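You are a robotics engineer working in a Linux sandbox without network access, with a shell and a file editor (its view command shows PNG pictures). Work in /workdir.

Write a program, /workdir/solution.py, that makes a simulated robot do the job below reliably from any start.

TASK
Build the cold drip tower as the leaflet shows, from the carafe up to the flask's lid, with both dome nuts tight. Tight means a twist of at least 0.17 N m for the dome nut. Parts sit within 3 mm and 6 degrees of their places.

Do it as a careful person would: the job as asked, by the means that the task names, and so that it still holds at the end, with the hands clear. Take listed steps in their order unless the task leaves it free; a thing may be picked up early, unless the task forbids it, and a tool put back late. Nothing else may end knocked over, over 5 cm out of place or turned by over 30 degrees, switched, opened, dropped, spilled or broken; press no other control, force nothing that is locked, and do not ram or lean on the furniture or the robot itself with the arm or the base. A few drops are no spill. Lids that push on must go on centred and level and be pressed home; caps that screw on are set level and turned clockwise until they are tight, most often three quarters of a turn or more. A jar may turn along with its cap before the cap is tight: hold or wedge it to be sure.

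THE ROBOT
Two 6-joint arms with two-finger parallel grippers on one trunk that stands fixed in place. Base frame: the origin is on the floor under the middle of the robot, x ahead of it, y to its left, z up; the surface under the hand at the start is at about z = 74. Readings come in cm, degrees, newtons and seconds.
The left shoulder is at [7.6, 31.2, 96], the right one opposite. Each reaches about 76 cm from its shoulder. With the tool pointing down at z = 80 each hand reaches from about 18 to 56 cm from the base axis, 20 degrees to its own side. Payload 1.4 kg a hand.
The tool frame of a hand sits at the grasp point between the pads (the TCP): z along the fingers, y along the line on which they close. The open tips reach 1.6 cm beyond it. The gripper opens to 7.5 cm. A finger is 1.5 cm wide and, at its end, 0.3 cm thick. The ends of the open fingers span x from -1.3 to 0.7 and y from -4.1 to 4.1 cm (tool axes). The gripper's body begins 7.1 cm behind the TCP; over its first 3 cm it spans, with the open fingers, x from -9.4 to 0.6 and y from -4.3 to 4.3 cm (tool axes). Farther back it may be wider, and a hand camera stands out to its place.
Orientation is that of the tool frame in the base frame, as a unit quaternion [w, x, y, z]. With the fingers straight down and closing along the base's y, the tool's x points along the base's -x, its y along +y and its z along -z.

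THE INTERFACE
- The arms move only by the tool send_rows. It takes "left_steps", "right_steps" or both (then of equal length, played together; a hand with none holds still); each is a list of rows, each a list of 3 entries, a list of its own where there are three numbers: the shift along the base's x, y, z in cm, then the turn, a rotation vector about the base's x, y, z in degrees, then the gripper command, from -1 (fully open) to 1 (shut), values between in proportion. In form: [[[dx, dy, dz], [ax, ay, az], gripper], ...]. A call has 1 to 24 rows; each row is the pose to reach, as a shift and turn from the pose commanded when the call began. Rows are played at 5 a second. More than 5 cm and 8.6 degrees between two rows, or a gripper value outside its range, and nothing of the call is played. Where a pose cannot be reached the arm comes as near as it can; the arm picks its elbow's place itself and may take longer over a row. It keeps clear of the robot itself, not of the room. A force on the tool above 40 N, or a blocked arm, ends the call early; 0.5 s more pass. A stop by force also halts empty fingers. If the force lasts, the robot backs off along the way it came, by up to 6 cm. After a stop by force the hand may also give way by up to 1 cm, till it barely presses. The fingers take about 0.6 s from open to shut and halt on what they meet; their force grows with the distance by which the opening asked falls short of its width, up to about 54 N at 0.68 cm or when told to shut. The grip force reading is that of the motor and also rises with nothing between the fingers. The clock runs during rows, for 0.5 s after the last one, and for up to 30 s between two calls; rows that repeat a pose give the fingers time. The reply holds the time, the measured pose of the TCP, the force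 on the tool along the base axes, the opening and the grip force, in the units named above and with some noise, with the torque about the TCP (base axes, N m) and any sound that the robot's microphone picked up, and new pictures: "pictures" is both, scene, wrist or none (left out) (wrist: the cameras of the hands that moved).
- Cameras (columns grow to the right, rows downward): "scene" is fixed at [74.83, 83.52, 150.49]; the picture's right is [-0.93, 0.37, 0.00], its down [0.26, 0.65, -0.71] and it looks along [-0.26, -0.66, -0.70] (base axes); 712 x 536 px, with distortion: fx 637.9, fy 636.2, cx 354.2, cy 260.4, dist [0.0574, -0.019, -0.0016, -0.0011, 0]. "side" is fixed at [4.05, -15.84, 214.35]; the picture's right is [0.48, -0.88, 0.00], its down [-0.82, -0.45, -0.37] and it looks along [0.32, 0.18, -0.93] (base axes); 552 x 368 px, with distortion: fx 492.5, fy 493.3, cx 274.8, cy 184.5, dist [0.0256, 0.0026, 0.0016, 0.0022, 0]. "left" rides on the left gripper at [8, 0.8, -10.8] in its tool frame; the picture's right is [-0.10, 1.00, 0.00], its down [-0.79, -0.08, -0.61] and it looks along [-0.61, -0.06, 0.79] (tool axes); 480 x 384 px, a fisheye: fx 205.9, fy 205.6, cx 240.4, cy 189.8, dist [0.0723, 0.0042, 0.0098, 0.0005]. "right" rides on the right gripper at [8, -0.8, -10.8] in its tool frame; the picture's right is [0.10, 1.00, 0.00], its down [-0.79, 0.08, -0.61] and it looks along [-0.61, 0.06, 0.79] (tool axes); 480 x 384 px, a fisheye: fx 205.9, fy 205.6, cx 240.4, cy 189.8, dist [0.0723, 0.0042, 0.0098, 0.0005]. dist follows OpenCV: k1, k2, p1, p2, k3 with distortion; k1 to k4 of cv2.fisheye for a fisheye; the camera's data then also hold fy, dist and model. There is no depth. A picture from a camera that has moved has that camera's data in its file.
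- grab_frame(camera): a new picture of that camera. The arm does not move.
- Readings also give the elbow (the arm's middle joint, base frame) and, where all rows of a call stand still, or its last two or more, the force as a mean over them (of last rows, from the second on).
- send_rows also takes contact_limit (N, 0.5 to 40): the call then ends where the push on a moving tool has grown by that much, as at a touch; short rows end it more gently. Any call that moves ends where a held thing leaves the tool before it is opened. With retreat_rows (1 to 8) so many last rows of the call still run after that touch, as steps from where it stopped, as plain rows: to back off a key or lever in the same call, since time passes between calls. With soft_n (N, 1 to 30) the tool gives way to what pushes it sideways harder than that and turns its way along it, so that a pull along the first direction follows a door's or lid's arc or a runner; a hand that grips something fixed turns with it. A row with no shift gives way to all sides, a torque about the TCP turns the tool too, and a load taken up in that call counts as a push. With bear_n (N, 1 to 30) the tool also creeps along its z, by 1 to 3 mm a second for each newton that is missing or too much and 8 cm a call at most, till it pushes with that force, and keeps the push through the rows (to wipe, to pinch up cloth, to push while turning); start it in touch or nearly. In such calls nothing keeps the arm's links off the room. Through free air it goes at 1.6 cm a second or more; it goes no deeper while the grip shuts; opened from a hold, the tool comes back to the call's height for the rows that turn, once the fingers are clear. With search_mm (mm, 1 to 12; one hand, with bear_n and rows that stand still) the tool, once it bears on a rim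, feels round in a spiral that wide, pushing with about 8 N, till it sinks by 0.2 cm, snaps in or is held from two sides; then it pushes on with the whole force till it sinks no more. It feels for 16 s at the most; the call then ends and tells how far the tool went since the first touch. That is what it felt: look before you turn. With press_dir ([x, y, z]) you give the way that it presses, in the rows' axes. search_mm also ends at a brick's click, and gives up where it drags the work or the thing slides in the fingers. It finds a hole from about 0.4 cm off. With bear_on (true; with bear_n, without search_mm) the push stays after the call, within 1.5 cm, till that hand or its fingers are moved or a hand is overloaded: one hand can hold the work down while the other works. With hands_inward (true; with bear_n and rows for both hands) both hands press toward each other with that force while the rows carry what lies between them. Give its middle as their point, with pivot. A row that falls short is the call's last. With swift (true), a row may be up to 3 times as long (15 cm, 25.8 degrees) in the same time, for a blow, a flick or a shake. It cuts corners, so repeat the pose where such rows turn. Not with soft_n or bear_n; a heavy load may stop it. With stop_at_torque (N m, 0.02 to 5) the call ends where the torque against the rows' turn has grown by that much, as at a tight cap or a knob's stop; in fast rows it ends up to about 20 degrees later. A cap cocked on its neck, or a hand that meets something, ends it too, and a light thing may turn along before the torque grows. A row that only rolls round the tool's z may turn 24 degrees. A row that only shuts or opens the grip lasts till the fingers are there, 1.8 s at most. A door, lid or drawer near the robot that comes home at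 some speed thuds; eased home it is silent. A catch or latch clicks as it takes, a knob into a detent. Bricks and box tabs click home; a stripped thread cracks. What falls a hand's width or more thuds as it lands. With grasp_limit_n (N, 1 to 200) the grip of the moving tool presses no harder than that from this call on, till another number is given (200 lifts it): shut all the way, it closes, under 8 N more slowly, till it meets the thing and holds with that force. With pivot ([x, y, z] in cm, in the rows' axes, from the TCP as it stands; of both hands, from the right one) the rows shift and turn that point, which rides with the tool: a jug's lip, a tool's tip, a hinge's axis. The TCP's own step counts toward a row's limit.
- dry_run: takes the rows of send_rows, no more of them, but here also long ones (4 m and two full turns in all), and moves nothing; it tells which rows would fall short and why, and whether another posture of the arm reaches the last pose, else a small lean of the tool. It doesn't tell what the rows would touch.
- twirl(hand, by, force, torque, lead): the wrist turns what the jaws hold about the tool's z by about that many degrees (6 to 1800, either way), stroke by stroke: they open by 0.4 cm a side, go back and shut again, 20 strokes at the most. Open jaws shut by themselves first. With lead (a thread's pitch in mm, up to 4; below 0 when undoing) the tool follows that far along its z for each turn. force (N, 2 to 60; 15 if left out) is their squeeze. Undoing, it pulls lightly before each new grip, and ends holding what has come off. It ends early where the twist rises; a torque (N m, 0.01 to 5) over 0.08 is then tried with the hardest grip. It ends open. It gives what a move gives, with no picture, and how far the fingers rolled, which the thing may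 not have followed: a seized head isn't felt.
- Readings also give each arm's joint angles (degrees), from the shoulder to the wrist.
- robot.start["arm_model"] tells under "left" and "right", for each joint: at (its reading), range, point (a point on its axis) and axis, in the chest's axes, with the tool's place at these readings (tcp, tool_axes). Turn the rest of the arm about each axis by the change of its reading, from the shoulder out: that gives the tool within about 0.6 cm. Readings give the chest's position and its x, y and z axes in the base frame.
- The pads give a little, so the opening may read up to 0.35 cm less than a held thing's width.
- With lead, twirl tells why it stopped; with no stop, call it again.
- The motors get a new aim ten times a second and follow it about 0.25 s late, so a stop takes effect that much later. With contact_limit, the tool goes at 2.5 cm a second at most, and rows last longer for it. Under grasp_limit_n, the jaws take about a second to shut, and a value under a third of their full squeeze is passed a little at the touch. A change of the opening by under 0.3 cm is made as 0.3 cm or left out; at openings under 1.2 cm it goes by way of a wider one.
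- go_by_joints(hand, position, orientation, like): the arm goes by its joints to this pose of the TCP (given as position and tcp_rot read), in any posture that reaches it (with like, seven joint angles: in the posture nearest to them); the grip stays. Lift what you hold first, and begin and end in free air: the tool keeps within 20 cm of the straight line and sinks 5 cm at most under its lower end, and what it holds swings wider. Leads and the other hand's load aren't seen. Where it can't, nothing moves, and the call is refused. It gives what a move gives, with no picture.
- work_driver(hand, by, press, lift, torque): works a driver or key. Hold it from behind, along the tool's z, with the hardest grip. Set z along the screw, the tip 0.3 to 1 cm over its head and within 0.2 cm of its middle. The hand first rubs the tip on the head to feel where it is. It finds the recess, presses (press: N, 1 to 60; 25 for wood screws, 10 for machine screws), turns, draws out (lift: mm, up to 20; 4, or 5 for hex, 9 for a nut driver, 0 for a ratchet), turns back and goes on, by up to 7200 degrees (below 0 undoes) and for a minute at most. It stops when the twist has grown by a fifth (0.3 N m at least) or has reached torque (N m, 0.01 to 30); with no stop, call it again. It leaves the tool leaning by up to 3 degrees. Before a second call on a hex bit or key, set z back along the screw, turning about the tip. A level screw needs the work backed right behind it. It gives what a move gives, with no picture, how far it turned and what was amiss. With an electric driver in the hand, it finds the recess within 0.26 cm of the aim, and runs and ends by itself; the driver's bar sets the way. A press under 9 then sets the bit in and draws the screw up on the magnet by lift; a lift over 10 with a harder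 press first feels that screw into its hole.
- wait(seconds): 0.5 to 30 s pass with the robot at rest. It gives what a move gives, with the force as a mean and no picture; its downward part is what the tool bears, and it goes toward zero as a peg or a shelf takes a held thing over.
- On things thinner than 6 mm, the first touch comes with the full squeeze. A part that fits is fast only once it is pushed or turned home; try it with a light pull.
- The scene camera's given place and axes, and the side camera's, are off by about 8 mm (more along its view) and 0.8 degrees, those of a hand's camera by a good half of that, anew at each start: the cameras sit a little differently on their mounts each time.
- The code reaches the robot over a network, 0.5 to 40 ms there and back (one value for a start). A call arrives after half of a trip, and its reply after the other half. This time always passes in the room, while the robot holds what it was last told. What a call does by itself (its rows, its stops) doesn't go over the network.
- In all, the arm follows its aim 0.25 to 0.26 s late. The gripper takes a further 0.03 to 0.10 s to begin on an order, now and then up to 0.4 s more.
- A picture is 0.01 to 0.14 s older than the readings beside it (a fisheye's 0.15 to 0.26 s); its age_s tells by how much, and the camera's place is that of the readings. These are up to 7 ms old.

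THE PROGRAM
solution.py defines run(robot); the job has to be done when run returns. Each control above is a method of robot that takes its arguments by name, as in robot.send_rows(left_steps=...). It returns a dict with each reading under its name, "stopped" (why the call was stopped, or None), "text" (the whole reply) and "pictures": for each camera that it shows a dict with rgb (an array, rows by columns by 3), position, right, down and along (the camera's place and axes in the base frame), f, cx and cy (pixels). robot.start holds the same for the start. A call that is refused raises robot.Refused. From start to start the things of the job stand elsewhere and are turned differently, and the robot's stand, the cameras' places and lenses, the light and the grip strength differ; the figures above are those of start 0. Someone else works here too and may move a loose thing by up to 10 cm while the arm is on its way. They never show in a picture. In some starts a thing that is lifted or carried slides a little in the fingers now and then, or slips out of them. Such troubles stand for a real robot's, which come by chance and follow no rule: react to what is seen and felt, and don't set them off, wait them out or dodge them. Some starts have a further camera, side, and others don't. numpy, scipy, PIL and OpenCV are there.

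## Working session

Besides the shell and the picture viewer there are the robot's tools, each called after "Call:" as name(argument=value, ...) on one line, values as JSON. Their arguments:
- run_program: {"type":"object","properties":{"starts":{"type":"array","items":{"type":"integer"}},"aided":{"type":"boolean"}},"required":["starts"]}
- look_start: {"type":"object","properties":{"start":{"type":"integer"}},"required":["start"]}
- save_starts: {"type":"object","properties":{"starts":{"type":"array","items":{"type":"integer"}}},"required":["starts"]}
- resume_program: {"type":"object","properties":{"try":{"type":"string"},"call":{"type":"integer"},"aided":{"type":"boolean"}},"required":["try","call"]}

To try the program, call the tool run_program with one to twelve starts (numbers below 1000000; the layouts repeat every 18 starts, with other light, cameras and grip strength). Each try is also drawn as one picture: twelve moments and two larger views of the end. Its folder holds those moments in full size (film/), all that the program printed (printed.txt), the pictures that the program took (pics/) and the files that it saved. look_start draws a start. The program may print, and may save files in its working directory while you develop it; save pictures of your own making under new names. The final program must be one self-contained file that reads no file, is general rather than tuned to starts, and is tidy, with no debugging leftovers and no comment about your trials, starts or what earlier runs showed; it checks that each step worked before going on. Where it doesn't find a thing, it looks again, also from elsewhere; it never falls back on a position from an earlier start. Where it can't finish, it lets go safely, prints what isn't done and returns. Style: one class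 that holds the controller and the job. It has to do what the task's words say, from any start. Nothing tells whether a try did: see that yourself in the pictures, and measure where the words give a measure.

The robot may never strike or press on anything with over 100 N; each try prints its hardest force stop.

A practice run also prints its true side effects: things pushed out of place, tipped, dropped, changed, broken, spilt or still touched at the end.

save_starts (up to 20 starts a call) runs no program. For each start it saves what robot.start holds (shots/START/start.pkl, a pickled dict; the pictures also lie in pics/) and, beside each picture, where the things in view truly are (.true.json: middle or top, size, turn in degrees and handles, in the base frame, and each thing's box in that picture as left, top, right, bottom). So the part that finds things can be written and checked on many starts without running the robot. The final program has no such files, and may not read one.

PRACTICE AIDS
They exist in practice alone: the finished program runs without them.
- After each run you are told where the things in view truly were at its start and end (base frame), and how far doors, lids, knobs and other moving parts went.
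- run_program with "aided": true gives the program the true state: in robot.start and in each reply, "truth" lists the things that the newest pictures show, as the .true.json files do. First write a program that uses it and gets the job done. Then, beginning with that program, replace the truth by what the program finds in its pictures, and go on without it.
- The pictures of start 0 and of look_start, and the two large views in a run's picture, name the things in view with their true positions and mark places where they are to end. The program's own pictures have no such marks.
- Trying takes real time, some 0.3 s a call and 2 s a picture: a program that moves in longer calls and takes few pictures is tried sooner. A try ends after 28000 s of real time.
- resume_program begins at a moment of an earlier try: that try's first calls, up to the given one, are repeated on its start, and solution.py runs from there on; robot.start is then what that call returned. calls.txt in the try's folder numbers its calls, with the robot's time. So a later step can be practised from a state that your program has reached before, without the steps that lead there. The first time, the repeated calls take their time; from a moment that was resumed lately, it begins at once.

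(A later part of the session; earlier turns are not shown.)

```bash
cd /workdir; cat dev/plan.py
```

```text
from geo import *
from arm import *
from shapes import *

# ---------------------------------------------------------------- clearances and routes

# The room that each solid of a hand (tips, shanks, roots, body, camera), the arm and a held thing need for close work.
ROOM_NEEDED = np.array([0.15, 0.15, 0.35, 0.35, 0.6, 0.6, 0.7, 0.7, 0.9, 0.9, 0.9, 1.2, 0.5])
MARGIN_NEEDED = 3.0
ROUTE_GAP = 2.5
ROBOT = [box((-40, 17.5), (-45, 45), (0, 87))] + [box((-6, 11), (y - 6, y + 6), (0, 104)) for y in (-30, 30)]


def room_round(tray):
    """The robot's stand and shoulders, and the leaflet and the wall that border on the right-hand tray."""
    frame = pose(yaw(wrap(heading(tray.T[:3, 1]), 90)), tray.T[:3, 3])
    leaflet = [(x - 0.085 * y, y, z) for x, z in ((22, 0), (32, 40), (50, 0), (50, 40)) for y in (-35, 23)]
    wall = itertools.product((-80, 80), (-60, -25), (-74, 120))
    return ROBOT + [hull(apply(frame, leaflet)), hull(apply(frame, list(wall)))]


def balls_of(things, swell=0.0):
    return np.vstack([np.zeros((0, 4))] + [np.c_[apply(t.T, t.shape.balls[:, :3]), t.shape.balls[:, 3] + swell] for t in things])


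def arm_balls(side, T, gap):
    """Balls that stand for an arm and its hand as the other arm's obstacle."""
    hand = hand_shape(side, round(gap))
    points = np.vstack([hand.corners, hand.balls[::5, :3]])
    balls = [np.c_[apply(T, points), np.full(len(points), 2.5)]]
    joints = posture(side, T)
    if joints is not None:
        centres, radii = link_balls(joints)
        balls.append(np.c_[centres, radii + 2.5])
    return np.vstack(balls)


def depth_in(planes, points):
    """About how far each point lies outside a convex solid, or outside each of a stack of them."""
    return (planes[..., :3] @ points.T + planes[..., 3:]).max(-2)


def clearances(side, T, gap, scene, load=None):
    """How far each solid of the hand, the arm and the load are from all obstacles, and the joints from their limits."""
    balls, room = scene.balls, scene.room
    joints = posture(side, T) and posture(side, twisted(T, -error_rates(side, T) @ scene.errors[side]))
    gaps = np.full(len(ROOM_NEEDED), 9.0)
    if joints is None or joints.margin < 0:
        return -gaps, -90.0
    hand = hand_shape(side, round(gap, 1))
    local = apply(inverse(T), balls[:, :3])
    near = (np.abs(local - hand.middle) < np.array([13, 10, 13]) + balls[:, 3:]).all(1)
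    if near.any():
        gaps[:-2] = (depth_in(hand.planes, local[near]) - balls[near, 3]).min(1)
    corners = apply(T, hand.corners)
    centres, radii = link_balls(joints)
    free = np.min([corners[:, 2] - TABLE - TRAY_FLOOR] + [depth_in(solid.planes, corners) for solid in room], 0)
    np.minimum.at(gaps, hand.owners, free)
    gaps[-2] = min([(depth_in(solid.planes, centres[2:]) - radii[2:]).min() for solid in room] + [9.0])
    if len(balls):
        gaps[-2] = min(gaps[-2], ((cdist(centres, balls[:, :3]) - balls[:, 3]).min(1) - radii).min())
    if load is not None:
        outer, corners = load.shape.outer, apply(T @ load.grip, load.shape.outer.corners)
        gaps[-1] = min([corners[:, 2].min() - TABLE - TRAY_FLOOR] + [depth_in(solid.planes, corners).min() for solid in room])
        if len(balls):
            gaps[-1] = min(gaps[-1], (depth_in(outer.planes, apply(inverse(load.grip), local)) - balls[:, 3]).min())
    return gaps, joints.margin


def ease(side, stations, scene):
    """How comfortable the worst of these (pose, finger gap) pairs is: 1 will just do, 3 is plenty."""
    worst = 3.0
    for T, gap in stations:
        gaps, margin = clearances(side, T, gap, scene)
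        worst = min(worst, (gaps / ROOM_NEEDED).min(), margin / MARGIN_NEEDED)
        if worst < 0:
            break
    return worst


def pose_distance(A, B):
    return norm(A[:3, 3] - B[:3, 3]) + 8 * norm(A[:3, :3] - B[:3, :3])


def way_out(T, room_at):
    """The nearest pose in the open that a straight move up or back reaches from T, or T itself."""
    gap, margin = room_at(T)
    back, ways = -toward(azimuth_of(T)), []
    for direction in (UP, unit(2 * UP + back), unit(UP + back), unit(UP + 3 * back), back):
        for distance in np.arange(0, 20, 0.75):
            here, free = room_at(shifted(T, distance * direction))
            if here < min(gap - 0.15, 1.0) or free < min(margin - 0.5, MARGIN_NEEDED):
                break
            if here >= ROUTE_GAP + 0.2:
                ways.append(distance * direction)
                break
    return shifted(T, min(ways, key=norm, default=0))


def find_route(start, goal, room_at, random):
    """Poses that lead from the start to the goal in straight legs; room_at gives a pose's clearance and joint margin."""
    ends = [(T, *room_at(T)) for T in (start, goal)]

    def fits(T):
        gap, margin = room_at(T)
        return (gap >= min([ROUTE_GAP] + [g - 0.15 + 0.25 * max(norm(T[:3, 3] - E[:3, 3]) - 1, 0) for E, g, _ in ends])
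                and margin >= min([MARGIN_NEEDED] + [m - 0.5 for _, _, m in ends if m > 0]))

    def free(A, B):
        steps = steps_between(A, B, 1.5, 5)[:-1]
        return all(fits(T) for T in steps[2::5] + steps)

    if free(start, goal):
        return [goal]
    trees = [[start]], [[goal]]
    whole = twist_between(start, goal)
    for attempt in range(900):
        T = twisted(start, whole * np.clip(random.uniform(-0.4, 1.4), 0, 1))
        spread = random.uniform(0.2, 1 + attempt / 150)
        step = random.standard_normal(5) * [7, 7, 6, 18, 12] * spread
        T = pose(yaw(step[3]) @ T[:3, :3] @ turn([0, step[4], 0]), T[:3, 3] + step[:3] + spread * np.array([-2, 0, 4]))
        if not fits(T):
            continue
        joined = []
        for tree in trees:
            nearest = sorted(tree, key=lambda branch: pose_distance(branch[-1], T))[:2]
            joined.append(next((branch + [T] for branch in tree[:1] + nearest if free(branch[-1], T)), None))
            tree += [joined[-1]] if joined[-1] else []
        if all(joined):
            path, route = joined[0] + joined[1][-2::-1], []
            while len(path) > 1:
                path = path[next(k for k in range(len(path) - 1, 0, -1) if k == 1 or free(path[0], path[k])):]
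                route.append(path[0])
            return route
    return None


def eased_steps(poses, strides):
    """Rows along a path that slow down at its ends and corners."""
    rows = []
    for A, B, stride in zip(poses, poses[1:], np.broadcast_to(strides, len(poses) - 1)):
        twist = twist_between(A, B)
        count = max(1, int(np.ceil(1.5 * max(norm(twist[:3]) / stride, norm(twist[3:]) / 8))))
        rows += [twisted(A, twist * t * t * (3 - 2 * t)) for t in np.arange(1, count + 1) / count]
    return rows


# ---------------------------------------------------------------- how each part is handled


def handling(width, heights, tilts, squeeze, entry, rise=1.0, slack=1.4, short=0.0, press=0.0, along=0.1):
    """The fingertips reach down to one of these heights on a part, where it is so wide, and lean by one of the tilts.

    The part first touches its seat when it is entry above it. The fingers bring it to within short, press it, open by
    slack and rise. With a slack below zero they hold it from within."""
    return Record(width=width, heights=heights, tilts=tilts, squeeze=squeeze, entry=entry, rise=rise, short=short, press=press,
                  along=along, inside=slack < 0, released=min(OPEN, width + slack), opened=min(OPEN, width + (2.2 if slack > 0 else slack)))


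HANDLING = dict(
    carafe=handling(5.84, (3.2,), (45, 40, 52, 33), 20, 0.55),
    collar=handling(5.0, (0.7,), (36, 42, 30, 24), 20, 0.9),
    shelf=handling(2.7, (-0.5, -0.2, 0.1), (33, 39, 27, 45, 51), 40, 1.0, rise=3.0, slack=-1.9),
    beaker=handling(5.6, (3.6,), (45, 40, 52, 33), 20, 1.2),
    filter=handling(1.38, (3.2,), (26, 32, 20), 20, 5.5, rise=3.5, slack=0.6),
    dish=handling(5.8, (0.7,), (36, 42, 30, 24), 20, 0.65, short=0.25),
    spacer=handling(1.58, (6.0, 4.5), (45, 52, 38, 60), 15, 1.0),
    nut=handling(2.4, (0.35,), (36, 42, 30), 20, 1.0, short=0.65),
    valve=handling(4.96, (2.5,), (40, 46, 33), 25, 2.17),
    seal=handling(4.42, (1.35,), (38, 44, 32), 5, 1.46, short=1.1),
    flask=handling(5.78, (5.0, 3.6), (48, 55, 42), 35, 1.9, press=10),
    lid=handling(1.56, (1.8,), (44, 49, 38), 35, 0.65, press=5))
SHELF_END = handling(5.78, (0.1, 0.4), (40, 46, 52, 58), 200, 1.0, along=-7.0)

# The leaflet: each part, what it sits on, on which rod, and how high.
LEAFLET = (('carafe', 'base', 0, BASE_TOP - 0.55), ('collar', 'carafe', 0, 7.69), ('shelf', 'base', 0, SLEEVE_TOP),
           ('beaker', 'shelf', 0, 0.0), ('filter', 'beaker', 0, 1.68), ('dish', 'beaker', 0, 6.54),
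           ('spacer', 'base', 1, SLEEVE_TOP + 1.2), ('spacer', 'base', -1, SLEEVE_TOP + 1.2), ('shelf', 'base', 0, SLEEVE_TOP + 11.7),
           ('nut', 'base', 1, SLEEVE_TOP + 12.9), ('nut', 'base', -1, SLEEVE_TOP + 12.9), ('valve', 'shelf', 0, -0.97),
           ('seal', 'valve', 0, 2.6), ('flask', 'seal', 0, 0.3), ('lid', 'flask', 0, 8.85))
HARDEST_PRESS, BASE_LIFT, ROD_OPENING = 28.0, 5.3, 5.5
FINGERTIP = np.array([0.65, 0, 1.62])
SPINS = [pose(yaw(angle)) for angle in np.arange(0, 360, 7.5)]


def next_step(tower):
    """The leaflet's step that follows on this much of the tower."""
    name, on, rod, height = LEAFLET[len(tower) - 1]
    entry = ROD_TOP - height if on == 'base' and name != 'carafe' else HANDLING[name].entry
    return Record(name=name, support=[thing for thing in tower if thing.name == on][-1],
                  offset=np.array([rod * ROD_SPAN, 0, height]), entry=entry, short=HANDLING[name].short)


def step_aside(name, T):
    """The step that stands a part here for the time being."""
    return Record(name=name, support=Record(T=T), offset=np.zeros(3), entry=1.5, short=0.0)


def place_of(step):
    return pose(yaw(heading(step.support.T[:3, 0])), apply(step.support.T, step.offset))


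def makeshifts(name):
    """The ways to hold a part that serve for moving it to a handier place."""
    return [Record(**{**vars(HANDLING[name]), 'tilts': (36, 27, 45, 18, 9, 0, -6, -12, 54, 63, 72)})] + [SHELF_END] * (name == 'shelf')


def fingertips_at(point, azimuth, tilt):
    axes = tool_axes(azimuth, tilt)
    return pose(axes, point - axes @ FINGERTIP)


def grasp_frame(how, height, tilt):
    """The tool's pose in a part's frame, coming from the part's -x."""
    return fingertips_at([0.032 * tilt - 1.05 if how.inside else how.along + 0.02 * max(tilt - 55, 0), 0, height], 0, tilt)


def standoff(thing, grasp):
    """The pose above a grasp from which the fingertips just clear the thing."""
    axis = thing.T[:3, 2] if thing.name == 'shelf' else UP
    top = (apply(thing.T, thing.shape.outer.corners) @ axis).max()
    return shifted(grasp, (top + 2.8 - grasp[:3, 3] @ axis) * axis)


def backed(T, distance):
    return shifted(T, -distance * toward(azimuth_of(T)))


def leaving(thing, how, T):
    """The poses by which a hand withdraws from a part that it has let go."""
    up = raised(T, how.rise)
    return [up, backed(up, min(thing.shape.radius, 3) + 2.5)]


def pick_stations(thing, how, grasp):
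    above = standoff(thing, grasp)
    return [(T, how.opened) for T in (grasp, (grasp + above) / 2, above, raised(grasp, 4.5))]


def seat_stations(thing, how, T, step):
    T = raised(T, step.short)
    heights = np.linspace(step.entry + 2 - step.short, 0, 2 + int(step.entry / 3))
    return [(T, how.released)] + [(raised(T, h), how.width) for h in heights] + [(A, how.released) for A in leaving(thing, how, T)]


def best_pose(side, candidates, stations_of, scene):
    """The most comfortable of these tool poses, with a liking for those that point away from the shoulder."""
    best = -9.0, None
    aside = [abs(wrap(azimuth_of(T) - heading(T[:3, 3] - SHOULDERS[side]))) / 90 + abs(T[2, 1]) for T in candidates]
    for k in np.argsort(aside):
        if aside[k] < 1.2 and 3 - aside[k] > best[0]:
            score = ease(side, stations_of(candidates[k]), scene)
            score -= aside[k] * np.clip(score - 1, 0.1, 1)
            best = max(best, (score, candidates[k]), key=lambda pair: pair[0])
    return best


def seat_pose(side, thing, how, grip, step, scene):
    """The best pose of the tool that puts a thing, which it holds at this grip, in its place."""
    candidates = [place_of(step) @ spin @ inverse(grip) for spin in (SPINS if thing.shape.round else SPINS[::24])]
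    return best_pose(side, candidates, lambda T: seat_stations(thing, how, T, step), scene)


def grasps_on(thing, hows, sides, scene):
    """The ways in which these hands can take a thing where it lies, the best first."""
    options = []
    for how, side in itertools.product(hows, sides):
        across = max(abs(heading(thing.T[:3, 3] - SHOULDERS[side])) - 40, 0) / 50
        for (rank, tilt), (level, height) in itertools.product(enumerate(how.tilts), enumerate(how.heights)):
            grasps = [thing.T @ spin @ grasp_frame(how, height, tilt) for spin in (SPINS[::24] if how is SHELF_END else SPINS)]
            for choice in [grasps] if thing.shape.round else [[T] for T in grasps]:
                picking, T = best_pose(side, choice, lambda T: pick_stations(thing, how, T), scene)
                if picking > 0:
                    options.append(Record(thing=thing, how=how, side=side, grasp=inverse(thing.T) @ T, picking=picking,
                                          dislike=0.1 * rank + 0.4 * level + across))
    return sorted(options, key=lambda option: option.dislike - min(option.picking, 2))


def plan_transfer(options, step, scene):
    """The one of these grasps that best suits both the thing where it lies and its place."""
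    best = Record(score=-9.0, worst=-9.0)
    for option in options:
        if min(option.picking, 2) - option.dislike > best.score:
            seating, _ = seat_pose(option.side, option.thing, option.how, inverse(option.grasp), step, scene)
            worst = min(option.picking, seating)
            score = min(worst, 2) + 0.1 * max(option.picking, seating) - 0.3 - option.dislike * np.clip(worst, 0.2, 1)
            if score > best.score:
                best = Record(score=score, worst=worst, aside=None, **vars(option))
    return best


def on_table(corners, trays):
    """Whether these points lie over the table for certain: no nearer than the trays, and no farther out."""
    known = np.vstack([apply(tray.T, tray.shape.outer.corners) for tray in trays])
    return (corners[:, :2] > known[:, :2].min(0)).all() and corners[:, 1].max() < known[:, 1].max()


def spots_for(thing, others, trays, vacated):
    """Free places where a part can stand for a while, the handiest first."""
    if thing.name in ('valve', 'flask'):
        return [home for name, home in vacated if name == thing.name]
    spots = [home for name, home in vacated if name not in ('valve', 'flask') and (name == 'shelf') == (thing.name == 'shelf')]
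    for cell, angle in itertools.product(table_cells((26, -24), (64, 44), 3), [0] if thing.shape.round else range(0, 180, 30)):
        corners = apply(pose(yaw(angle), cell), thing.shape.outer.corners)
        if on_table(corners - [2, 0, 0], trays) and min(beyond(tray, corners).min() for tray in trays) > 1:
            spots.append(pose(yaw(angle), cell))
    points = balls_of(others)[:, :3]
    gaps = [beyond(body(thing.name, T), points).min() for T in spots]
    costs = [norm((T[:2, 3] - [42, 0]) * [1, 0.3]) - 2 * min(gap, 6) - 5 * (T[2, 3] > TABLE + 0.2) for T, gap in zip(spots, gaps)]
    return [spots[k] for k in np.argsort(costs) if gaps[k] > 1.5]


def plan_relay(options, spots, sides, step, scene):
    """The grasp and the spot by which a part gets to where it can be taken for its step."""
    best, tries = Record(worst=0.0, aside=None), 0
    for spot in spots[:150]:
        aside = step_aside(step.name, spot)
        first = plan_transfer(options[:12], aside, scene)
        if first.worst > best.worst + 0.1:
            onward = grasps_on(body(step.name, spot), [HANDLING[step.name]], sides, scene)
            worst, tries = min(first.worst, plan_transfer(onward, step, scene).worst), tries + 1
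            best = max(best, Record(**{**vars(first), 'worst': worst, 'aside': aside}), key=lambda plan: plan.worst)
        if best.worst > 1 or tries == 12:
            break
    return best


def turning_pose(place, azimuth, tilt):
    return pose(yaw(azimuth), place[:3, 3]) @ grasp_frame(HANDLING['nut'], HANDLING['nut'].heights[0], tilt)


def widest_stroke(side, place, scene):
    """The tilt at which the hand can swing farthest round a nut, and the azimuths at which that swing begins and ends."""
    bearing, strokes = heading(place[:3, 3] - SHOULDERS[side]), [Record(tilt=36, first=0, last=0, span=0)]
    for tilt, bias in itertools.product((36, 44, 52, 28), (0, 30, -30)):
        def free(azimuth):
            return ease(side, [(raised(turning_pose(place, azimuth, tilt), h), HANDLING['nut'].opened) for h in (0.3, 0.9)], scene) > 1.3

        ends = [list(itertools.takewhile(free, bearing + np.arange(bias, sign * 71, sign * 5))) for sign in (1, -1)]
        strokes += [Record(tilt=tilt, first=ends[0][-1], last=ends[1][-1], span=ends[0][-1] - ends[1][-1])] if ends[0] else []
    return max(strokes, key=lambda stroke: stroke.span)


def pressing_pose(side, point, gap, force, scene):
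    """The best pose of the tool in which its fingertips can bear down on a point with this force, and its comfort."""
    def comfort(T):
        free = ease(side, [(T, gap), (raised(T, 2.5), gap)], scene)
        joints = free > 0 and posture(side, leaning_on(side, T, -force * UP))
        return min(free, joints.margin / (2 * MARGIN_NEEDED), 1.5) if joints else -9.0

    bearing = heading(point - SHOULDERS[side])
    T = max((fingertips_at(point, bearing + swerve, tilt) for tilt in range(24, 56, 5) for swerve in (0, 15, -15)), key=comfort)
    return comfort(T), T


def sides_for(step, scene):
    """The hands that can finish a step once they have the part."""
    if step.name != 'nut':
        return SIDES
    spans = {side: widest_stroke(side, place_of(step), scene).span for side in SIDES}
    return [side for side in SIDES if spans[side] >= 0.75 * max(spans.values())]


# ---------------------------------------------------------------- where the tower is built


def site_comfort(site, parts, scene_of, to_beat=-9.0):
    """How comfortable the worst step of the leaflet is with the base at this site."""
    tower, worst = [body('base', site)], 1.5
    while len(tower) <= len(LEAFLET) and worst > to_beat:
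        step = next_step(tower)
        thing = next(part for part in parts if part.name == step.name)
        parts = [part for part in parts if part is not thing]
        scene, place, how = scene_of(balls_of(tower + parts)), place_of(step), HANDLING[thing.name]
        side, best = nearer_side(thing.T[:3, 3]), -9.0
        if thing.name == 'nut':
            span, side = max((widest_stroke(side, place, scene).span, side) for side in SIDES)
            worst = min(worst, span / 100)
        if thing.name == 'seal':
            worst = min(worst, pressing_pose(side, place[:3, 3] + thing.shape.height * UP, 3.0, HARDEST_PRESS, scene)[0])
        for (rank, tilt), spin in itertools.product(enumerate(how.tilts), SPINS[:1] if thing.shape.round else SPINS[:24:3]):
            if best < min(worst, 1.5 - 0.15 * rank):
                grip = inverse(spin @ grasp_frame(how, how.heights[0], tilt))
                best = max(best, min(seat_pose(side, thing, how, grip, step, scene)[0], 1.5 - 0.15 * rank))
        if beyond(tower[0], apply(thing.T, thing.shape.outer.corners)).min() < 8:
            best = min(best, plan_transfer(grasps_on(thing, [how], SIDES, scene), step, scene).worst + 0.2)
        worst = min(worst, best)
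        tower.append(body(thing.name, place))
    return worst


def sites_for(base, parts, trays):
    """Places for the base that keep clear of the other things all the way there, the handiest first."""
    loose = balls_of(parts)[:, :3]
    points, sites = np.vstack([loose, balls_of(trays)[:, :3]]), []
    for cell, angle in itertools.product(table_cells((35, -6), (50, 15), 1.5), range(-90, 90, 10)):
        rotation = wrap(angle - heading(base.T[:3, 0]), 180)
        site = pose(yaw(rotation) @ base.T[:3, :3], cell)
        gap = on_table(apply(site, base.shape.outer.corners), trays) and beyond(body('base', site), points).min()
        if gap > 1.5:
            along = abs(site[0, 0])
            sites.append((np.hypot(cell[0] - 41 + 3 * along, (cell[1] - 2) / 1.5) + abs(rotation) / 20 - min(gap, 5), site))
    for _, site in sorted(sites, key=lambda pair: pair[0]):
        if all(beyond(body('base', T), loose).min() > 1.0 for T in steps_between(base.T, site, 3, 10)):
            yield site


def rod_pose(side, site, hold):
    """The tool's pose on a rod of the base at this site."""
    foot = apply(site, [hold.rod * ROD_SPAN, 0, 0])
    return pose(yaw(heading(foot - SHOULDERS[side]) + hold.swerve), foot) @ pose(tool_axes(0, hold.tilt), [0.4, 0, hold.height])


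def plan_slide(base, site, scene):
    """How both hands can hold the rods to slide the base to this site, or None."""
    sites = [base.T, twisted(base.T, twist_between(base.T, site) / 2), site]

    def comfort(side, hold, other=None):
        worst = 3.0
        for k, T in enumerate(sites):
            tool, balls = rod_pose(side, T, hold), [scene.balls, balls_of([body('base', T)])]
            balls += [arm_balls(OTHER[side], rod_pose(OTHER[side], T, other), ROD_OPENING)] if other else []
            stations = [(tool, ROD_OPENING)] + [(backed(tool, 4), ROD_OPENING)] * (k != 1)
            worst = min(worst, ease(side, stations, Record(**{**vars(scene), 'balls': np.vstack(balls)})))
            joints = worst > 0 and posture(side, leaning_on(side, raised(tool, 1), BASE_LIFT * UP))
            if not joints:
                return -9.0
            worst = min(worst, joints.margin / MARGIN_NEEDED)
        return worst - hold.height / 25 - abs(hold.swerve) / 100

    best = 0.0, None
    for rod in (1, -1):
        options = {}
        for side, sign in OUTWARD.items():
            holds = [Record(rod=rod * sign, height=height, tilt=tilt, swerve=swerve)
                     for height, tilt, swerve in itertools.product((11, 17, 22), (56, 64, 72, 80), (0, 20, -20, 40, -40))]
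            options[side] = sorted(((comfort(side, hold), hold) for hold in holds), key=lambda pair: -pair[0])[:12]
        for (a, left), (b, right) in itertools.product(*options.values()):
            if min(a, b) > best[0]:
                score = min(comfort('left', left, right), comfort('right', right, left))
                best = max(best, (score, dict(left=left, right=right)), key=lambda pair: pair[0])
    return best[1]


def choose_site(base, parts, trays, scene_of):
    """A better site for the base and the holds that take it there, or None if it is best left where it stands."""
    comfort, choice = site_comfort(base.T, parts, scene_of), None
    for site in itertools.islice(sites_for(base, parts, trays), 50 * (comfort < 0.85)):
        better = site_comfort(site, parts, scene_of, comfort + 0.1)
        holds = better > comfort + 0.1 and plan_slide(base, site, scene_of(balls_of(parts)))
        if holds:
            comfort, choice = better, (site, holds)
        if comfort > 0.95:
            break
    return choice
```

```bash
cd /workdir; cat dev/geo.py dev/arm.py dev/shapes.py
```

```text
import itertools
from functools import lru_cache
from types import SimpleNamespace as Record

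import cv2
import numpy as np
from scipy.spatial import ConvexHull
from scipy.spatial.distance import cdist
from scipy.spatial.transform import Rotation

# ---------------------------------------------------------------- poses (cm, degrees)

UP = np.array([0.0, 0.0, 1.0])


def unit(v):
    v = np.asarray(v, float)
    return v / (np.sqrt((v * v).sum(-1, keepdims=True)) + 1e-12)


def norm(v):
    return float(np.linalg.norm(v))


def wrap(angle, period=360.0):
    return (angle + period / 2) % period - period / 2


def turn(rotvec):
    return cv2.Rodrigues(np.radians(np.asarray(rotvec, float)))[0]


def turn_of(matrix):
    return np.degrees(Rotation.from_matrix(matrix).as_rotvec())


def yaw(angle):
    return turn([0, 0, angle])


def heading(v):
    return float(np.degrees(np.arctan2(v[1], v[0])))


def toward(angle):
    return np.array([np.cos(np.radians(angle)), np.sin(np.radians(angle)), 0.0])


def pose(rotation=None, position=(0, 0, 0)):
    T = np.eye(4)
    if rotation is not None:
        T[:3, :3] = rotation
    T[:3, 3] = position
    return T


def inverse(T):
    return np.linalg.inv(T)


def apply(T, points):
    return np.asarray(points, float) @ T[:3, :3].T + T[:3, 3]


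def shifted(T, shift):
    return pose(T[:3, :3], T[:3, 3] + shift)


def raised(T, height):
    return shifted(T, height * UP)


def twisted(T, twist):
    """T shifted by twist[:3] and turned about its own origin by twist[3:]."""
    return pose(turn(twist[3:]) @ T[:3, :3], T[:3, 3] + twist[:3])


def twist_between(A, B):
    return np.concatenate([B[:3, 3] - A[:3, 3], turn_of(B[:3, :3] @ A[:3, :3].T)])


def lever(offset):
    """The matrix that carries a twist over to a point at this offset."""
    M = np.eye(6)
    M[:3, 3:] = np.radians(np.cross(np.eye(3), offset)).T
    return M


def about(point, rotvec):
    """The motion that turns round a point."""
    R = turn(rotvec)
    return pose(R, np.asarray(point) - R @ point)


def swing(a, b):
    """The shortest rotation vector that takes direction a to direction b."""
    axis = np.cross(a, b)
    return unit(axis) * np.degrees(np.arctan2(norm(axis), np.dot(a, b)))


def lean_of(T):
    return norm(swing(T[:3, 2], UP))


def tool_axes(azimuth, tilt, roll=0.0):
    """Fingers that point down, leaned forward by tilt along the azimuth."""
    return yaw(azimuth) @ turn([0, -tilt, 0]) @ np.diag([-1.0, 1.0, -1.0]) @ yaw(roll)


def azimuth_of(T):
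    return wrap(heading(T[:3, 1]) - 90)


def steps_between(A, B, stride, swivel):
    """Even steps from A, which is left out, to B."""
    twist = twist_between(A, B)
    count = max(1, int(np.ceil(max(norm(twist[:3]) / stride, norm(twist[3:]) / swivel))))
    return [twisted(A, twist * k / count) for k in range(1, count + 1)]


def steps_through(poses, stride, swivel):
    return [T for A, B in zip(poses, poses[1:]) for T in steps_between(A, B, stride, swivel)]
from geo import *

# ---------------------------------------------------------------- the arms

SIDES = ('left', 'right')
OTHER = {'left': 'right', 'right': 'left'}
OUTWARD = {'left': 1, 'right': -1}
SHOULDERS = {'left': np.array([6.0, 30.0, 96.0]), 'right': np.array([6.0, -30.0, 96.0])}
SHOULDER_OFFSET, UPPER_ARM, FOREARM, ELBOW_BEND, WRIST_LINK = 2.0, 26.4, 25.23, 13.76, 7.41
WRIST_TO_TCP = np.array([4.4, 0.0, 16.65])
JOINT_STIFFNESS = np.array([1.4, 1.4, 1.4, 0.17, 0.17, 0.17])  # N m per degree
JOINT_LIMITS = np.array([[-140, 140], [-88, 118], [ELBOW_BEND + 8, 175], [-88, 88], [-88, 88], [-118, 118]])


def nearer_side(point):
    return min(SIDES, key=lambda side: norm(point - SHOULDERS[side]))


def posture(side, T):
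    """The joint angles, axes and places that put the tool at T, or None out of reach."""
    wrist = T[:3, 3] - T[:3, :3] @ WRIST_TO_TCP
    offset = wrist - SHOULDERS[side]
    sweep = heading(offset)
    ahead, across = toward(sweep), toward(sweep + 90)
    z = T[:3, 2]
    pitch = np.arctan2(z @ ahead, z[2]) % (2 * np.pi)
    link = np.sin(pitch) * ahead + np.cos(pitch) * UP
    hinge = np.cos(pitch) * ahead - np.sin(pitch) * UP
    span = offset - SHOULDER_OFFSET * ahead - WRIST_LINK * link
    cosine = (span @ span - UPPER_ARM ** 2 - FOREARM ** 2) / (2 * UPPER_ARM * FOREARM)
    if abs(cosine) > 1:
        return None
    bend = np.arccos(cosine)
    lift = np.arctan2(span @ ahead, span[2]) - np.arctan2(FOREARM * np.sin(bend), UPPER_ARM + FOREARM * cosine)
    shoulder = SHOULDERS[side] + SHOULDER_OFFSET * ahead
    elbow = shoulder + UPPER_ARM * (np.sin(lift) * ahead + np.cos(lift) * UP)
    lift, bend, pitch = np.degrees([lift, bend + np.radians(ELBOW_BEND), pitch])
    angles = np.array([sweep, lift, bend, pitch - lift - bend, np.degrees(np.arcsin(z @ across)),
                       heading([hinge @ T[:3, 0], -hinge @ T[:3, 1]])])
    return Record(angles=angles, axes=np.array([UP, across, across, across, -hinge, z]),
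                  places=np.array([SHOULDERS[side], shoulder, elbow, shoulder + span, wrist, wrist]),
                  margin=min((angles - JOINT_LIMITS[:, 0]).min(), (JOINT_LIMITS[:, 1] - angles).min()))


def joint_rates(side, T):
    """The tool's twist per degree of each joint."""
    joints = posture(side, T)
    if joints is None:
        return joint_rates(side, shifted(T, 0.02 * (SHOULDERS[side] - T[:3, 3])))
    return np.hstack([np.radians(np.cross(joints.axes, T[:3, 3] - joints.places)), joints.axes]).T


@lru_cache(maxsize=None)
def usual_rates(side):
    return joint_rates(side, pose(tool_axes(0, 30), SHOULDERS[side] * [0, 0.6, 0] + [42, 0, 88]))


def error_rates(side, T):
    """How an arm's errors twist the true tool away from a reading T: six joint offsets, a constant and a wandering twist."""
    rates = joint_rates(side, T)
    rates[:3] -= usual_rates(side)[:3]
    return np.hstack([rates, np.eye(6), np.eye(6)])


def give(side, T, force, torque=(0, 0, 0)):
    """The twist by which the command has to lead the soft arm for the tool to exert this force and torque."""
    rates = joint_rates(side, T)
    return rates @ (rates.T @ np.r_[np.degrees(force) / 100, torque] / JOINT_STIFFNESS)


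def leaning_on(side, T, force):
    """The command at which the soft arm, held up at T, exerts this force."""
    bend = joint_rates(side, T)[:3].T @ np.degrees(force) / 100 / JOINT_STIFFNESS
    for _ in range(4):
        T = twisted(T, joint_rates(side, T) @ bend / 4)
    return T


def link_balls(joints):
    """Centres and radii of balls that cover the arm from its upper link to the wrist."""
    _, shoulder, elbow, knuckle, wrist, _ = joints.places
    centres = [(shoulder + elbow) / 2, elbow, *np.linspace(elbow, knuckle, 5)[1:], wrist,
               wrist + 2.5 * joints.axes[4], wrist - 2.5 * joints.axes[4]]
    return np.array(centres), np.array([5.0, 6.0, 4.5, 4.0, 4.0, 4.5, 4.2, 4.0, 4.0])
from geo import *

# ---------------------------------------------------------------- shapes

# Each material's chroma (log red/green, log blue/green, against the table's), its spread, and its range of log brightness.
COLOURS = dict(
    walnut=(0.15, -0.04, 0.07, 0.09, 3.2, 4.6), brass=(0.1, -0.5, 0.16, 0.2, 3.4, 5.2), steel=(-0.06, 0.1, 0.08, 0.11, 3.7, 5.5),
    white=(-0.135, 0.215, 0.045, 0.06, 4.0, 5.6), red=(0.55, 0.04, 0.17, 0.1, 3.2, 4.8), beech=(0.05, -0.07, 0.05, 0.07, 4.1, 5.2),
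    blue=(-0.27, 0.43, 0.13, 0.2, 3.3, 4.5), maroon=(0.33, 0.06, 0.2, 0.11, 3.3, 4.5), brown=(0.11, -0.08, 0.12, 0.12, 3.1, 4.3),
    glass=(-0.12, 0.1, 0.2, 0.2, 3.6, 5.4), tray=(-0.25, 0.2, 0.06, 0.07, 3.7, 4.9), black=(0, 0, 0.2, 0.25, 0, 3.8))
TABLE = 74.0
TRAY_FLOOR = 0.4
OPEN = 7.5
ROD_SPAN, ROD_TOP, SLEEVE_TOP, BASE_TOP = 7.8, 27.6, 13.5, 2.15
RODS = ((-ROD_SPAN, 0), (ROD_SPAN, 0))


def cone(r0, z0, r1, z1, colour, at=(0, 0), kind='cone', spacing=1.0):
    return Record(kind=kind, r0=r0, z0=z0, r1=r1, z1=z1, at=np.array(at, float), colour=colour, spacing=spacing, flat=False,
                  opaque=kind != 'bore' and colour != 'glass', middle=np.array([*at, (z0 + z1) / 2]))


def bore(r, z, colour, at=(0, 0)):
    return cone(r, z, r, z, colour, at, kind='bore')


def band(r, z0, z1, colour):
    return cone(r, z0, r, z1, colour, kind='band')


def lathe(colour, *profile):
    """Stacked cones from (radius, height) points."""
    solids = [cone(*a, *b, colour) for a, b in zip(profile, profile[1:]) if b[1] > a[1]]
    for solid, above in zip(solids, solids[1:] + [None]):
        solid.flat = colour != 'glass' and solid.r1 > 1.5 and (above is None or above.r0 < solid.r1)
    return solids


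def hull(corners, colour=None, lines=(), opaque=True, spacing=1.0):
    corners = np.array(list(corners), float)
    planes = ConvexHull(corners).equations
    planes = planes[np.unique(planes.round(4), axis=0, return_index=True)[1]]
    return Record(kind='hull', corners=corners, planes=planes, colour=colour, lines=lines, opaque=opaque, spacing=spacing,
                  middle=corners.mean(0))


def box(xs, ys, zs, opaque=True):
    return hull(itertools.product(xs, ys, zs), opaque=opaque)


def slab(hx, hy, corner, z0, z1, colour, opaque=True, spacing=1.5, shadowed=False):
    """A plate with rounded corners; the lower edges of a shadowed one are of no use in a picture."""
    arcs = np.radians(np.arange(4)[:, None] * 90 + (np.linspace(0, 90, 4) if corner else np.zeros(1)))
    signs = np.array([[1, 1], [-1, 1], [-1, -1], [1, -1]])[:, None]
    outline = (signs * [hx - corner, hy - corner] + corner * np.stack([np.cos(arcs), np.sin(arcs)], -1)).reshape(-1, 2)
    low, high = (np.c_[outline, np.full(len(outline), z)] for z in (z0, z1))
    lines = [(high[i - 1], high[i], True) for i in range(len(outline))] + [(a, b, False) for a, b in zip(low, high)]
    lines += [(low[i - 1], low[i], False) for i in range(len(outline)) if not shadowed]
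    return hull(np.vstack([low, high]), colour, lines, opaque, spacing)


def solid_balls(solid):
    """Balls (x, y, z, radius) that stand for a solid when clearances are measured."""
    if solid.kind == 'hull':
        low, high = solid.corners.min(0), solid.corners.max(0)
        axes = [np.linspace(a, b, 2 + int((b - a) / (1.2 * solid.spacing))) for a, b in zip(low, high)]
        points = np.array(list(itertools.product(*axes)))
        depth = (points @ solid.planes[:, :3].T + solid.planes[:, 3]).max(1)
        points = np.vstack([solid.corners, points[np.abs(depth) < 0.5]])
        return np.c_[points, np.full(len(points), 0.05)]
    balls = []
    for t in np.linspace(0, 1, 2 + int((solid.z1 - solid.z0) / 0.9)):
        r, z = solid.r0 + t * (solid.r1 - solid.r0), solid.z0 + t * (solid.z1 - solid.z0)
        if r < 0.85:
            balls.append([*solid.at, z, r])
        else:
            balls += [[*(solid.at + r * toward(a)[:2]), z, 0.05] for a in np.linspace(0, 360, int(6 * r) + 2)[1:]]
    return np.array(balls)


def shape(solids):
    for solid in solids:
        solid.skin = solid_balls(solid)[:, :3] if solid.kind == 'hull' else np.array([
            [*(solid.at + r * toward(a)[:2]), z] for r, z in ((solid.r0, solid.z0), (solid.r1, solid.z1)) for a in range(0, 360, 20)])
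    balls = np.vstack([solid_balls(solid) for solid in solids])
    low, high = (balls[:, :3] - balls[:, 3:] * [1, 1, 0]).min(0), (balls[:, :3] + balls[:, 3:] * [1, 1, 0]).max(0)
    is_round = all(s.kind != 'hull' for s in solids)
    outer = slab(high[0], high[1], high[0] - 0.01 if is_round else 0, low[2], high[2], None)
    return Record(solids=solids, balls=balls, middle=(low + high) / 2, size=norm(high - low) / 2, radius=high[0],
                  height=high[2], round=is_round, outer=outer)


SHAPES = dict(
    base=shape([slab(11, 6.5, 0, 0.3, BASE_TOP, 'walnut', spacing=2, shadowed=True), bore(3.0, BASE_TOP, 'walnut')] + [
        solid for at in RODS for solid in (cone(0.77, BASE_TOP, 0.77, SLEEVE_TOP, 'brass', at, spacing=2),
                                           cone(0.38, SLEEVE_TOP, 0.38, ROD_TOP - 0.25, 'steel', at, spacing=2),
                                           cone(0.38, ROD_TOP - 0.25, 0.2, ROD_TOP, 'steel', at, spacing=2))]),
    shelf=shape([slab(9.5, 2.89, 1.17, 0, 1.2, 'walnut'), bore(2.1, 1.2, 'walnut')] + [bore(0.5, 1.2, 'walnut', at) for at in RODS]),
    tray=shape([slab(13.5, 15.1, 1.3, 0, 0.85, 'tray', opaque=False, spacing=3, shadowed=True)]),
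    carafe=shape(lathe('glass', (2.92, 0), (2.92, 5.7), (2.11, 7.55)) + [band(2.13, 7.55, 8.56, 'brown')]),
    beaker=shape(lathe('glass', (1.9, 0), (1.9, 1.2), (2.8, 1.2), (2.8, 6.18)) + [band(2.82, 6.18, 7.19, 'maroon')]),
    flask=shape(lathe('glass', (1.13, 0), (1.13, 1.85), (2.89, 2.75), (2.89, 8.51)) + [band(2.91, 8.51, 9.5, 'blue')]),
    collar=shape(lathe('white', (1.55, 0), (1.55, 0.87), (2.5, 0.87), (2.5, 2.18)) + [bore(2.19, 2.18, 'white')]),
    dish=shape(lathe('white', (2.3, 0), (2.3, 0.65), (2.9, 0.65), (2.9, 1.7)) + [bore(2.13, 1.7, 'white')]),
    filter=shape(lathe('white', (2.37, 0), (2.37, 0.57), (0.3, 0.57), (0.3, 3.2), (0.69, 3.2), (0.69, 4.52), (0.54, 4.68))),
    seal=shape(lathe('red', (1.76, 0), (1.76, 1.46), (2.21, 1.46), (2.21, 2.25)) + [bore(1.21, 2.25, 'red')]),
    lid=shape(lathe('beech', (2.45, 0), (2.45, 0.65), (2.94, 0.65), (2.94, 1.34), (2.83, 1.5), (0.78, 1.5), (0.78, 2.88), (0.58, 3.08))),
    valve=shape(lathe('brass', (0.1, 0), (0.72, 1.45), (1.97, 1.45), (1.97, 2.17), (2.48, 2.17), (2.48, 4)) + [bore(1.84, 4, 'brass')]),
    nut=shape(lathe('brass', (1.2, 0), (1.2, 1.15), (1.04, 1.72), (0.85, 2.02), (0.33, 2.37))),
    spacer=shape(lathe('brass', (0.79, 0), (0.79, 10.5))))


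@lru_cache(maxsize=None)
def hand_shape(side, gap):
    """The gripper and its camera in the tool's frame."""
    tip = [(x, y, 1.62) for x in (0.65, -0.4) for y in (0, 0.3)]
    neck = [(0.65, 0, -1.13), (0.65, 0.78, -1.13), (-2.95, 0, -1.13), (-2.95, 0.6, -1.13)]
    root = list(itertools.product((0.75, -6.2), (0, 2.65), (-4.7, -5.6)))
    horn = list(itertools.product((0.75, -9.4), (0, 2.65), (-4.7, -5.6))) + [(0.75, 0, -7.2), (-9.4, 0, -7.2)]
    solids = [hull((np.array(corners) + [0, gap / 2, 0]) * [1, sign, 1])
              for corners in (tip + neck, neck + root, horn) for sign in (-1, 1)]
    y = 0.8 if side == 'left' else -0.8
    solids += [box((-9.4, 0.8), (-3.2, 3.2), (-7.2, -5.3)), box((-9.4, 0.8), (-4.9, 4.9), (-8.8, -6.9)),
               box((-7.5, -1.3), (-3.1, 3.1), (-16, -8.8)), box((-1.3, 8), (-1.3, 1.3), (-11.5, -10.3), opaque=False),
               box((6.5, 9.5), (y - 1.2, y + 1.2), (-12.3, -9.3), opaque=False)]
    hand = shape(solids)
    most = max(len(solid.planes) for solid in solids)
    hand.planes = np.array([np.resize(solid.planes, (most, 4)) for solid in solids])
    hand.corners = np.vstack([solid.corners for solid in solids])
    hand.owners = np.concatenate([np.full(len(solid.corners), i) for i, solid in enumerate(solids)])
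    return hand


def finger_outline(gap):
    """Points on the fingers' outline as their own camera sees it, with tangents, outward directions and colours."""
    lines = (((0.63, 0.29, 1.52), (0.64, 0.75, -1.13), 12, 1), ((0.64, 0.75, -1.13), (0.65, 1.62, -3.2), 14, 1),
             ((-1.01, -0.01, 1.03), (-4.75, 0.2, -3.24), 20, -1))
    rows = []
    for sign, (a, b, count, outward) in itertools.product((-1, 1), lines):
        a, b = ((np.array(p) + [0, gap / 2, 0]) * [1, sign, 1] for p in (a, b))
        rows += [(a + (k + 0.5) / count * (b - a), unit(b - a), [0, sign * outward, 0], COLOURS['black'], 1) for k in range(count)]
    return [np.array(column, float) for column in zip(*rows)]


def body(name, T):
    return Record(name=name, T=np.array(T), shape=SHAPES[name], holder=None, grip=None, slot=None, doubted=False)


def middle_of(thing):
    return apply(thing.T, thing.shape.middle)


def among(thing, things):
    return any(thing is other for other in things)


def upright_rests(name):
    """The poses in which a thing stands as it is laid out, relative to a point of the table."""
    height = dict(base=0.0, tray=0.0, shelf=1.3).get(name, TRAY_FLOOR)
    return [pose(yaw(angle), height * UP) for angle in ([0] if SHAPES[name].round else np.arange(0, 180, 7.5))]


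def overlap(a, b):
    reach = sum(thing.shape.outer.corners[:, 1].max() for thing in (a, b))
    return 'tray' not in (a.name, b.name) and norm((middle_of(a) - middle_of(b))[:2]) < 0.8 * reach


def within(thing, vessel):
    """Whether this is the filter down in the beaker, where its faint edges are lost among those of the glass."""
    x, y, z = apply(inverse(vessel.T), thing.T[:3, 3])
    return (thing.name, vessel.name) == ('filter', 'beaker') and np.hypot(x, y) < 1 and z < vessel.shape.height - 0.3


def beyond(thing, points):
    """How far points lie outside a thing's ground plan."""
    return (np.abs(apply(inverse(thing.T), points)[..., :2]) - thing.shape.outer.corners[:, :2].max(0)).max(-1)


def table_cells(low, high, step):
    xs, ys = (np.arange(a, b, step) for a, b in zip(low, high))
    return np.array(list(itertools.product(xs, ys, [TABLE])))
```

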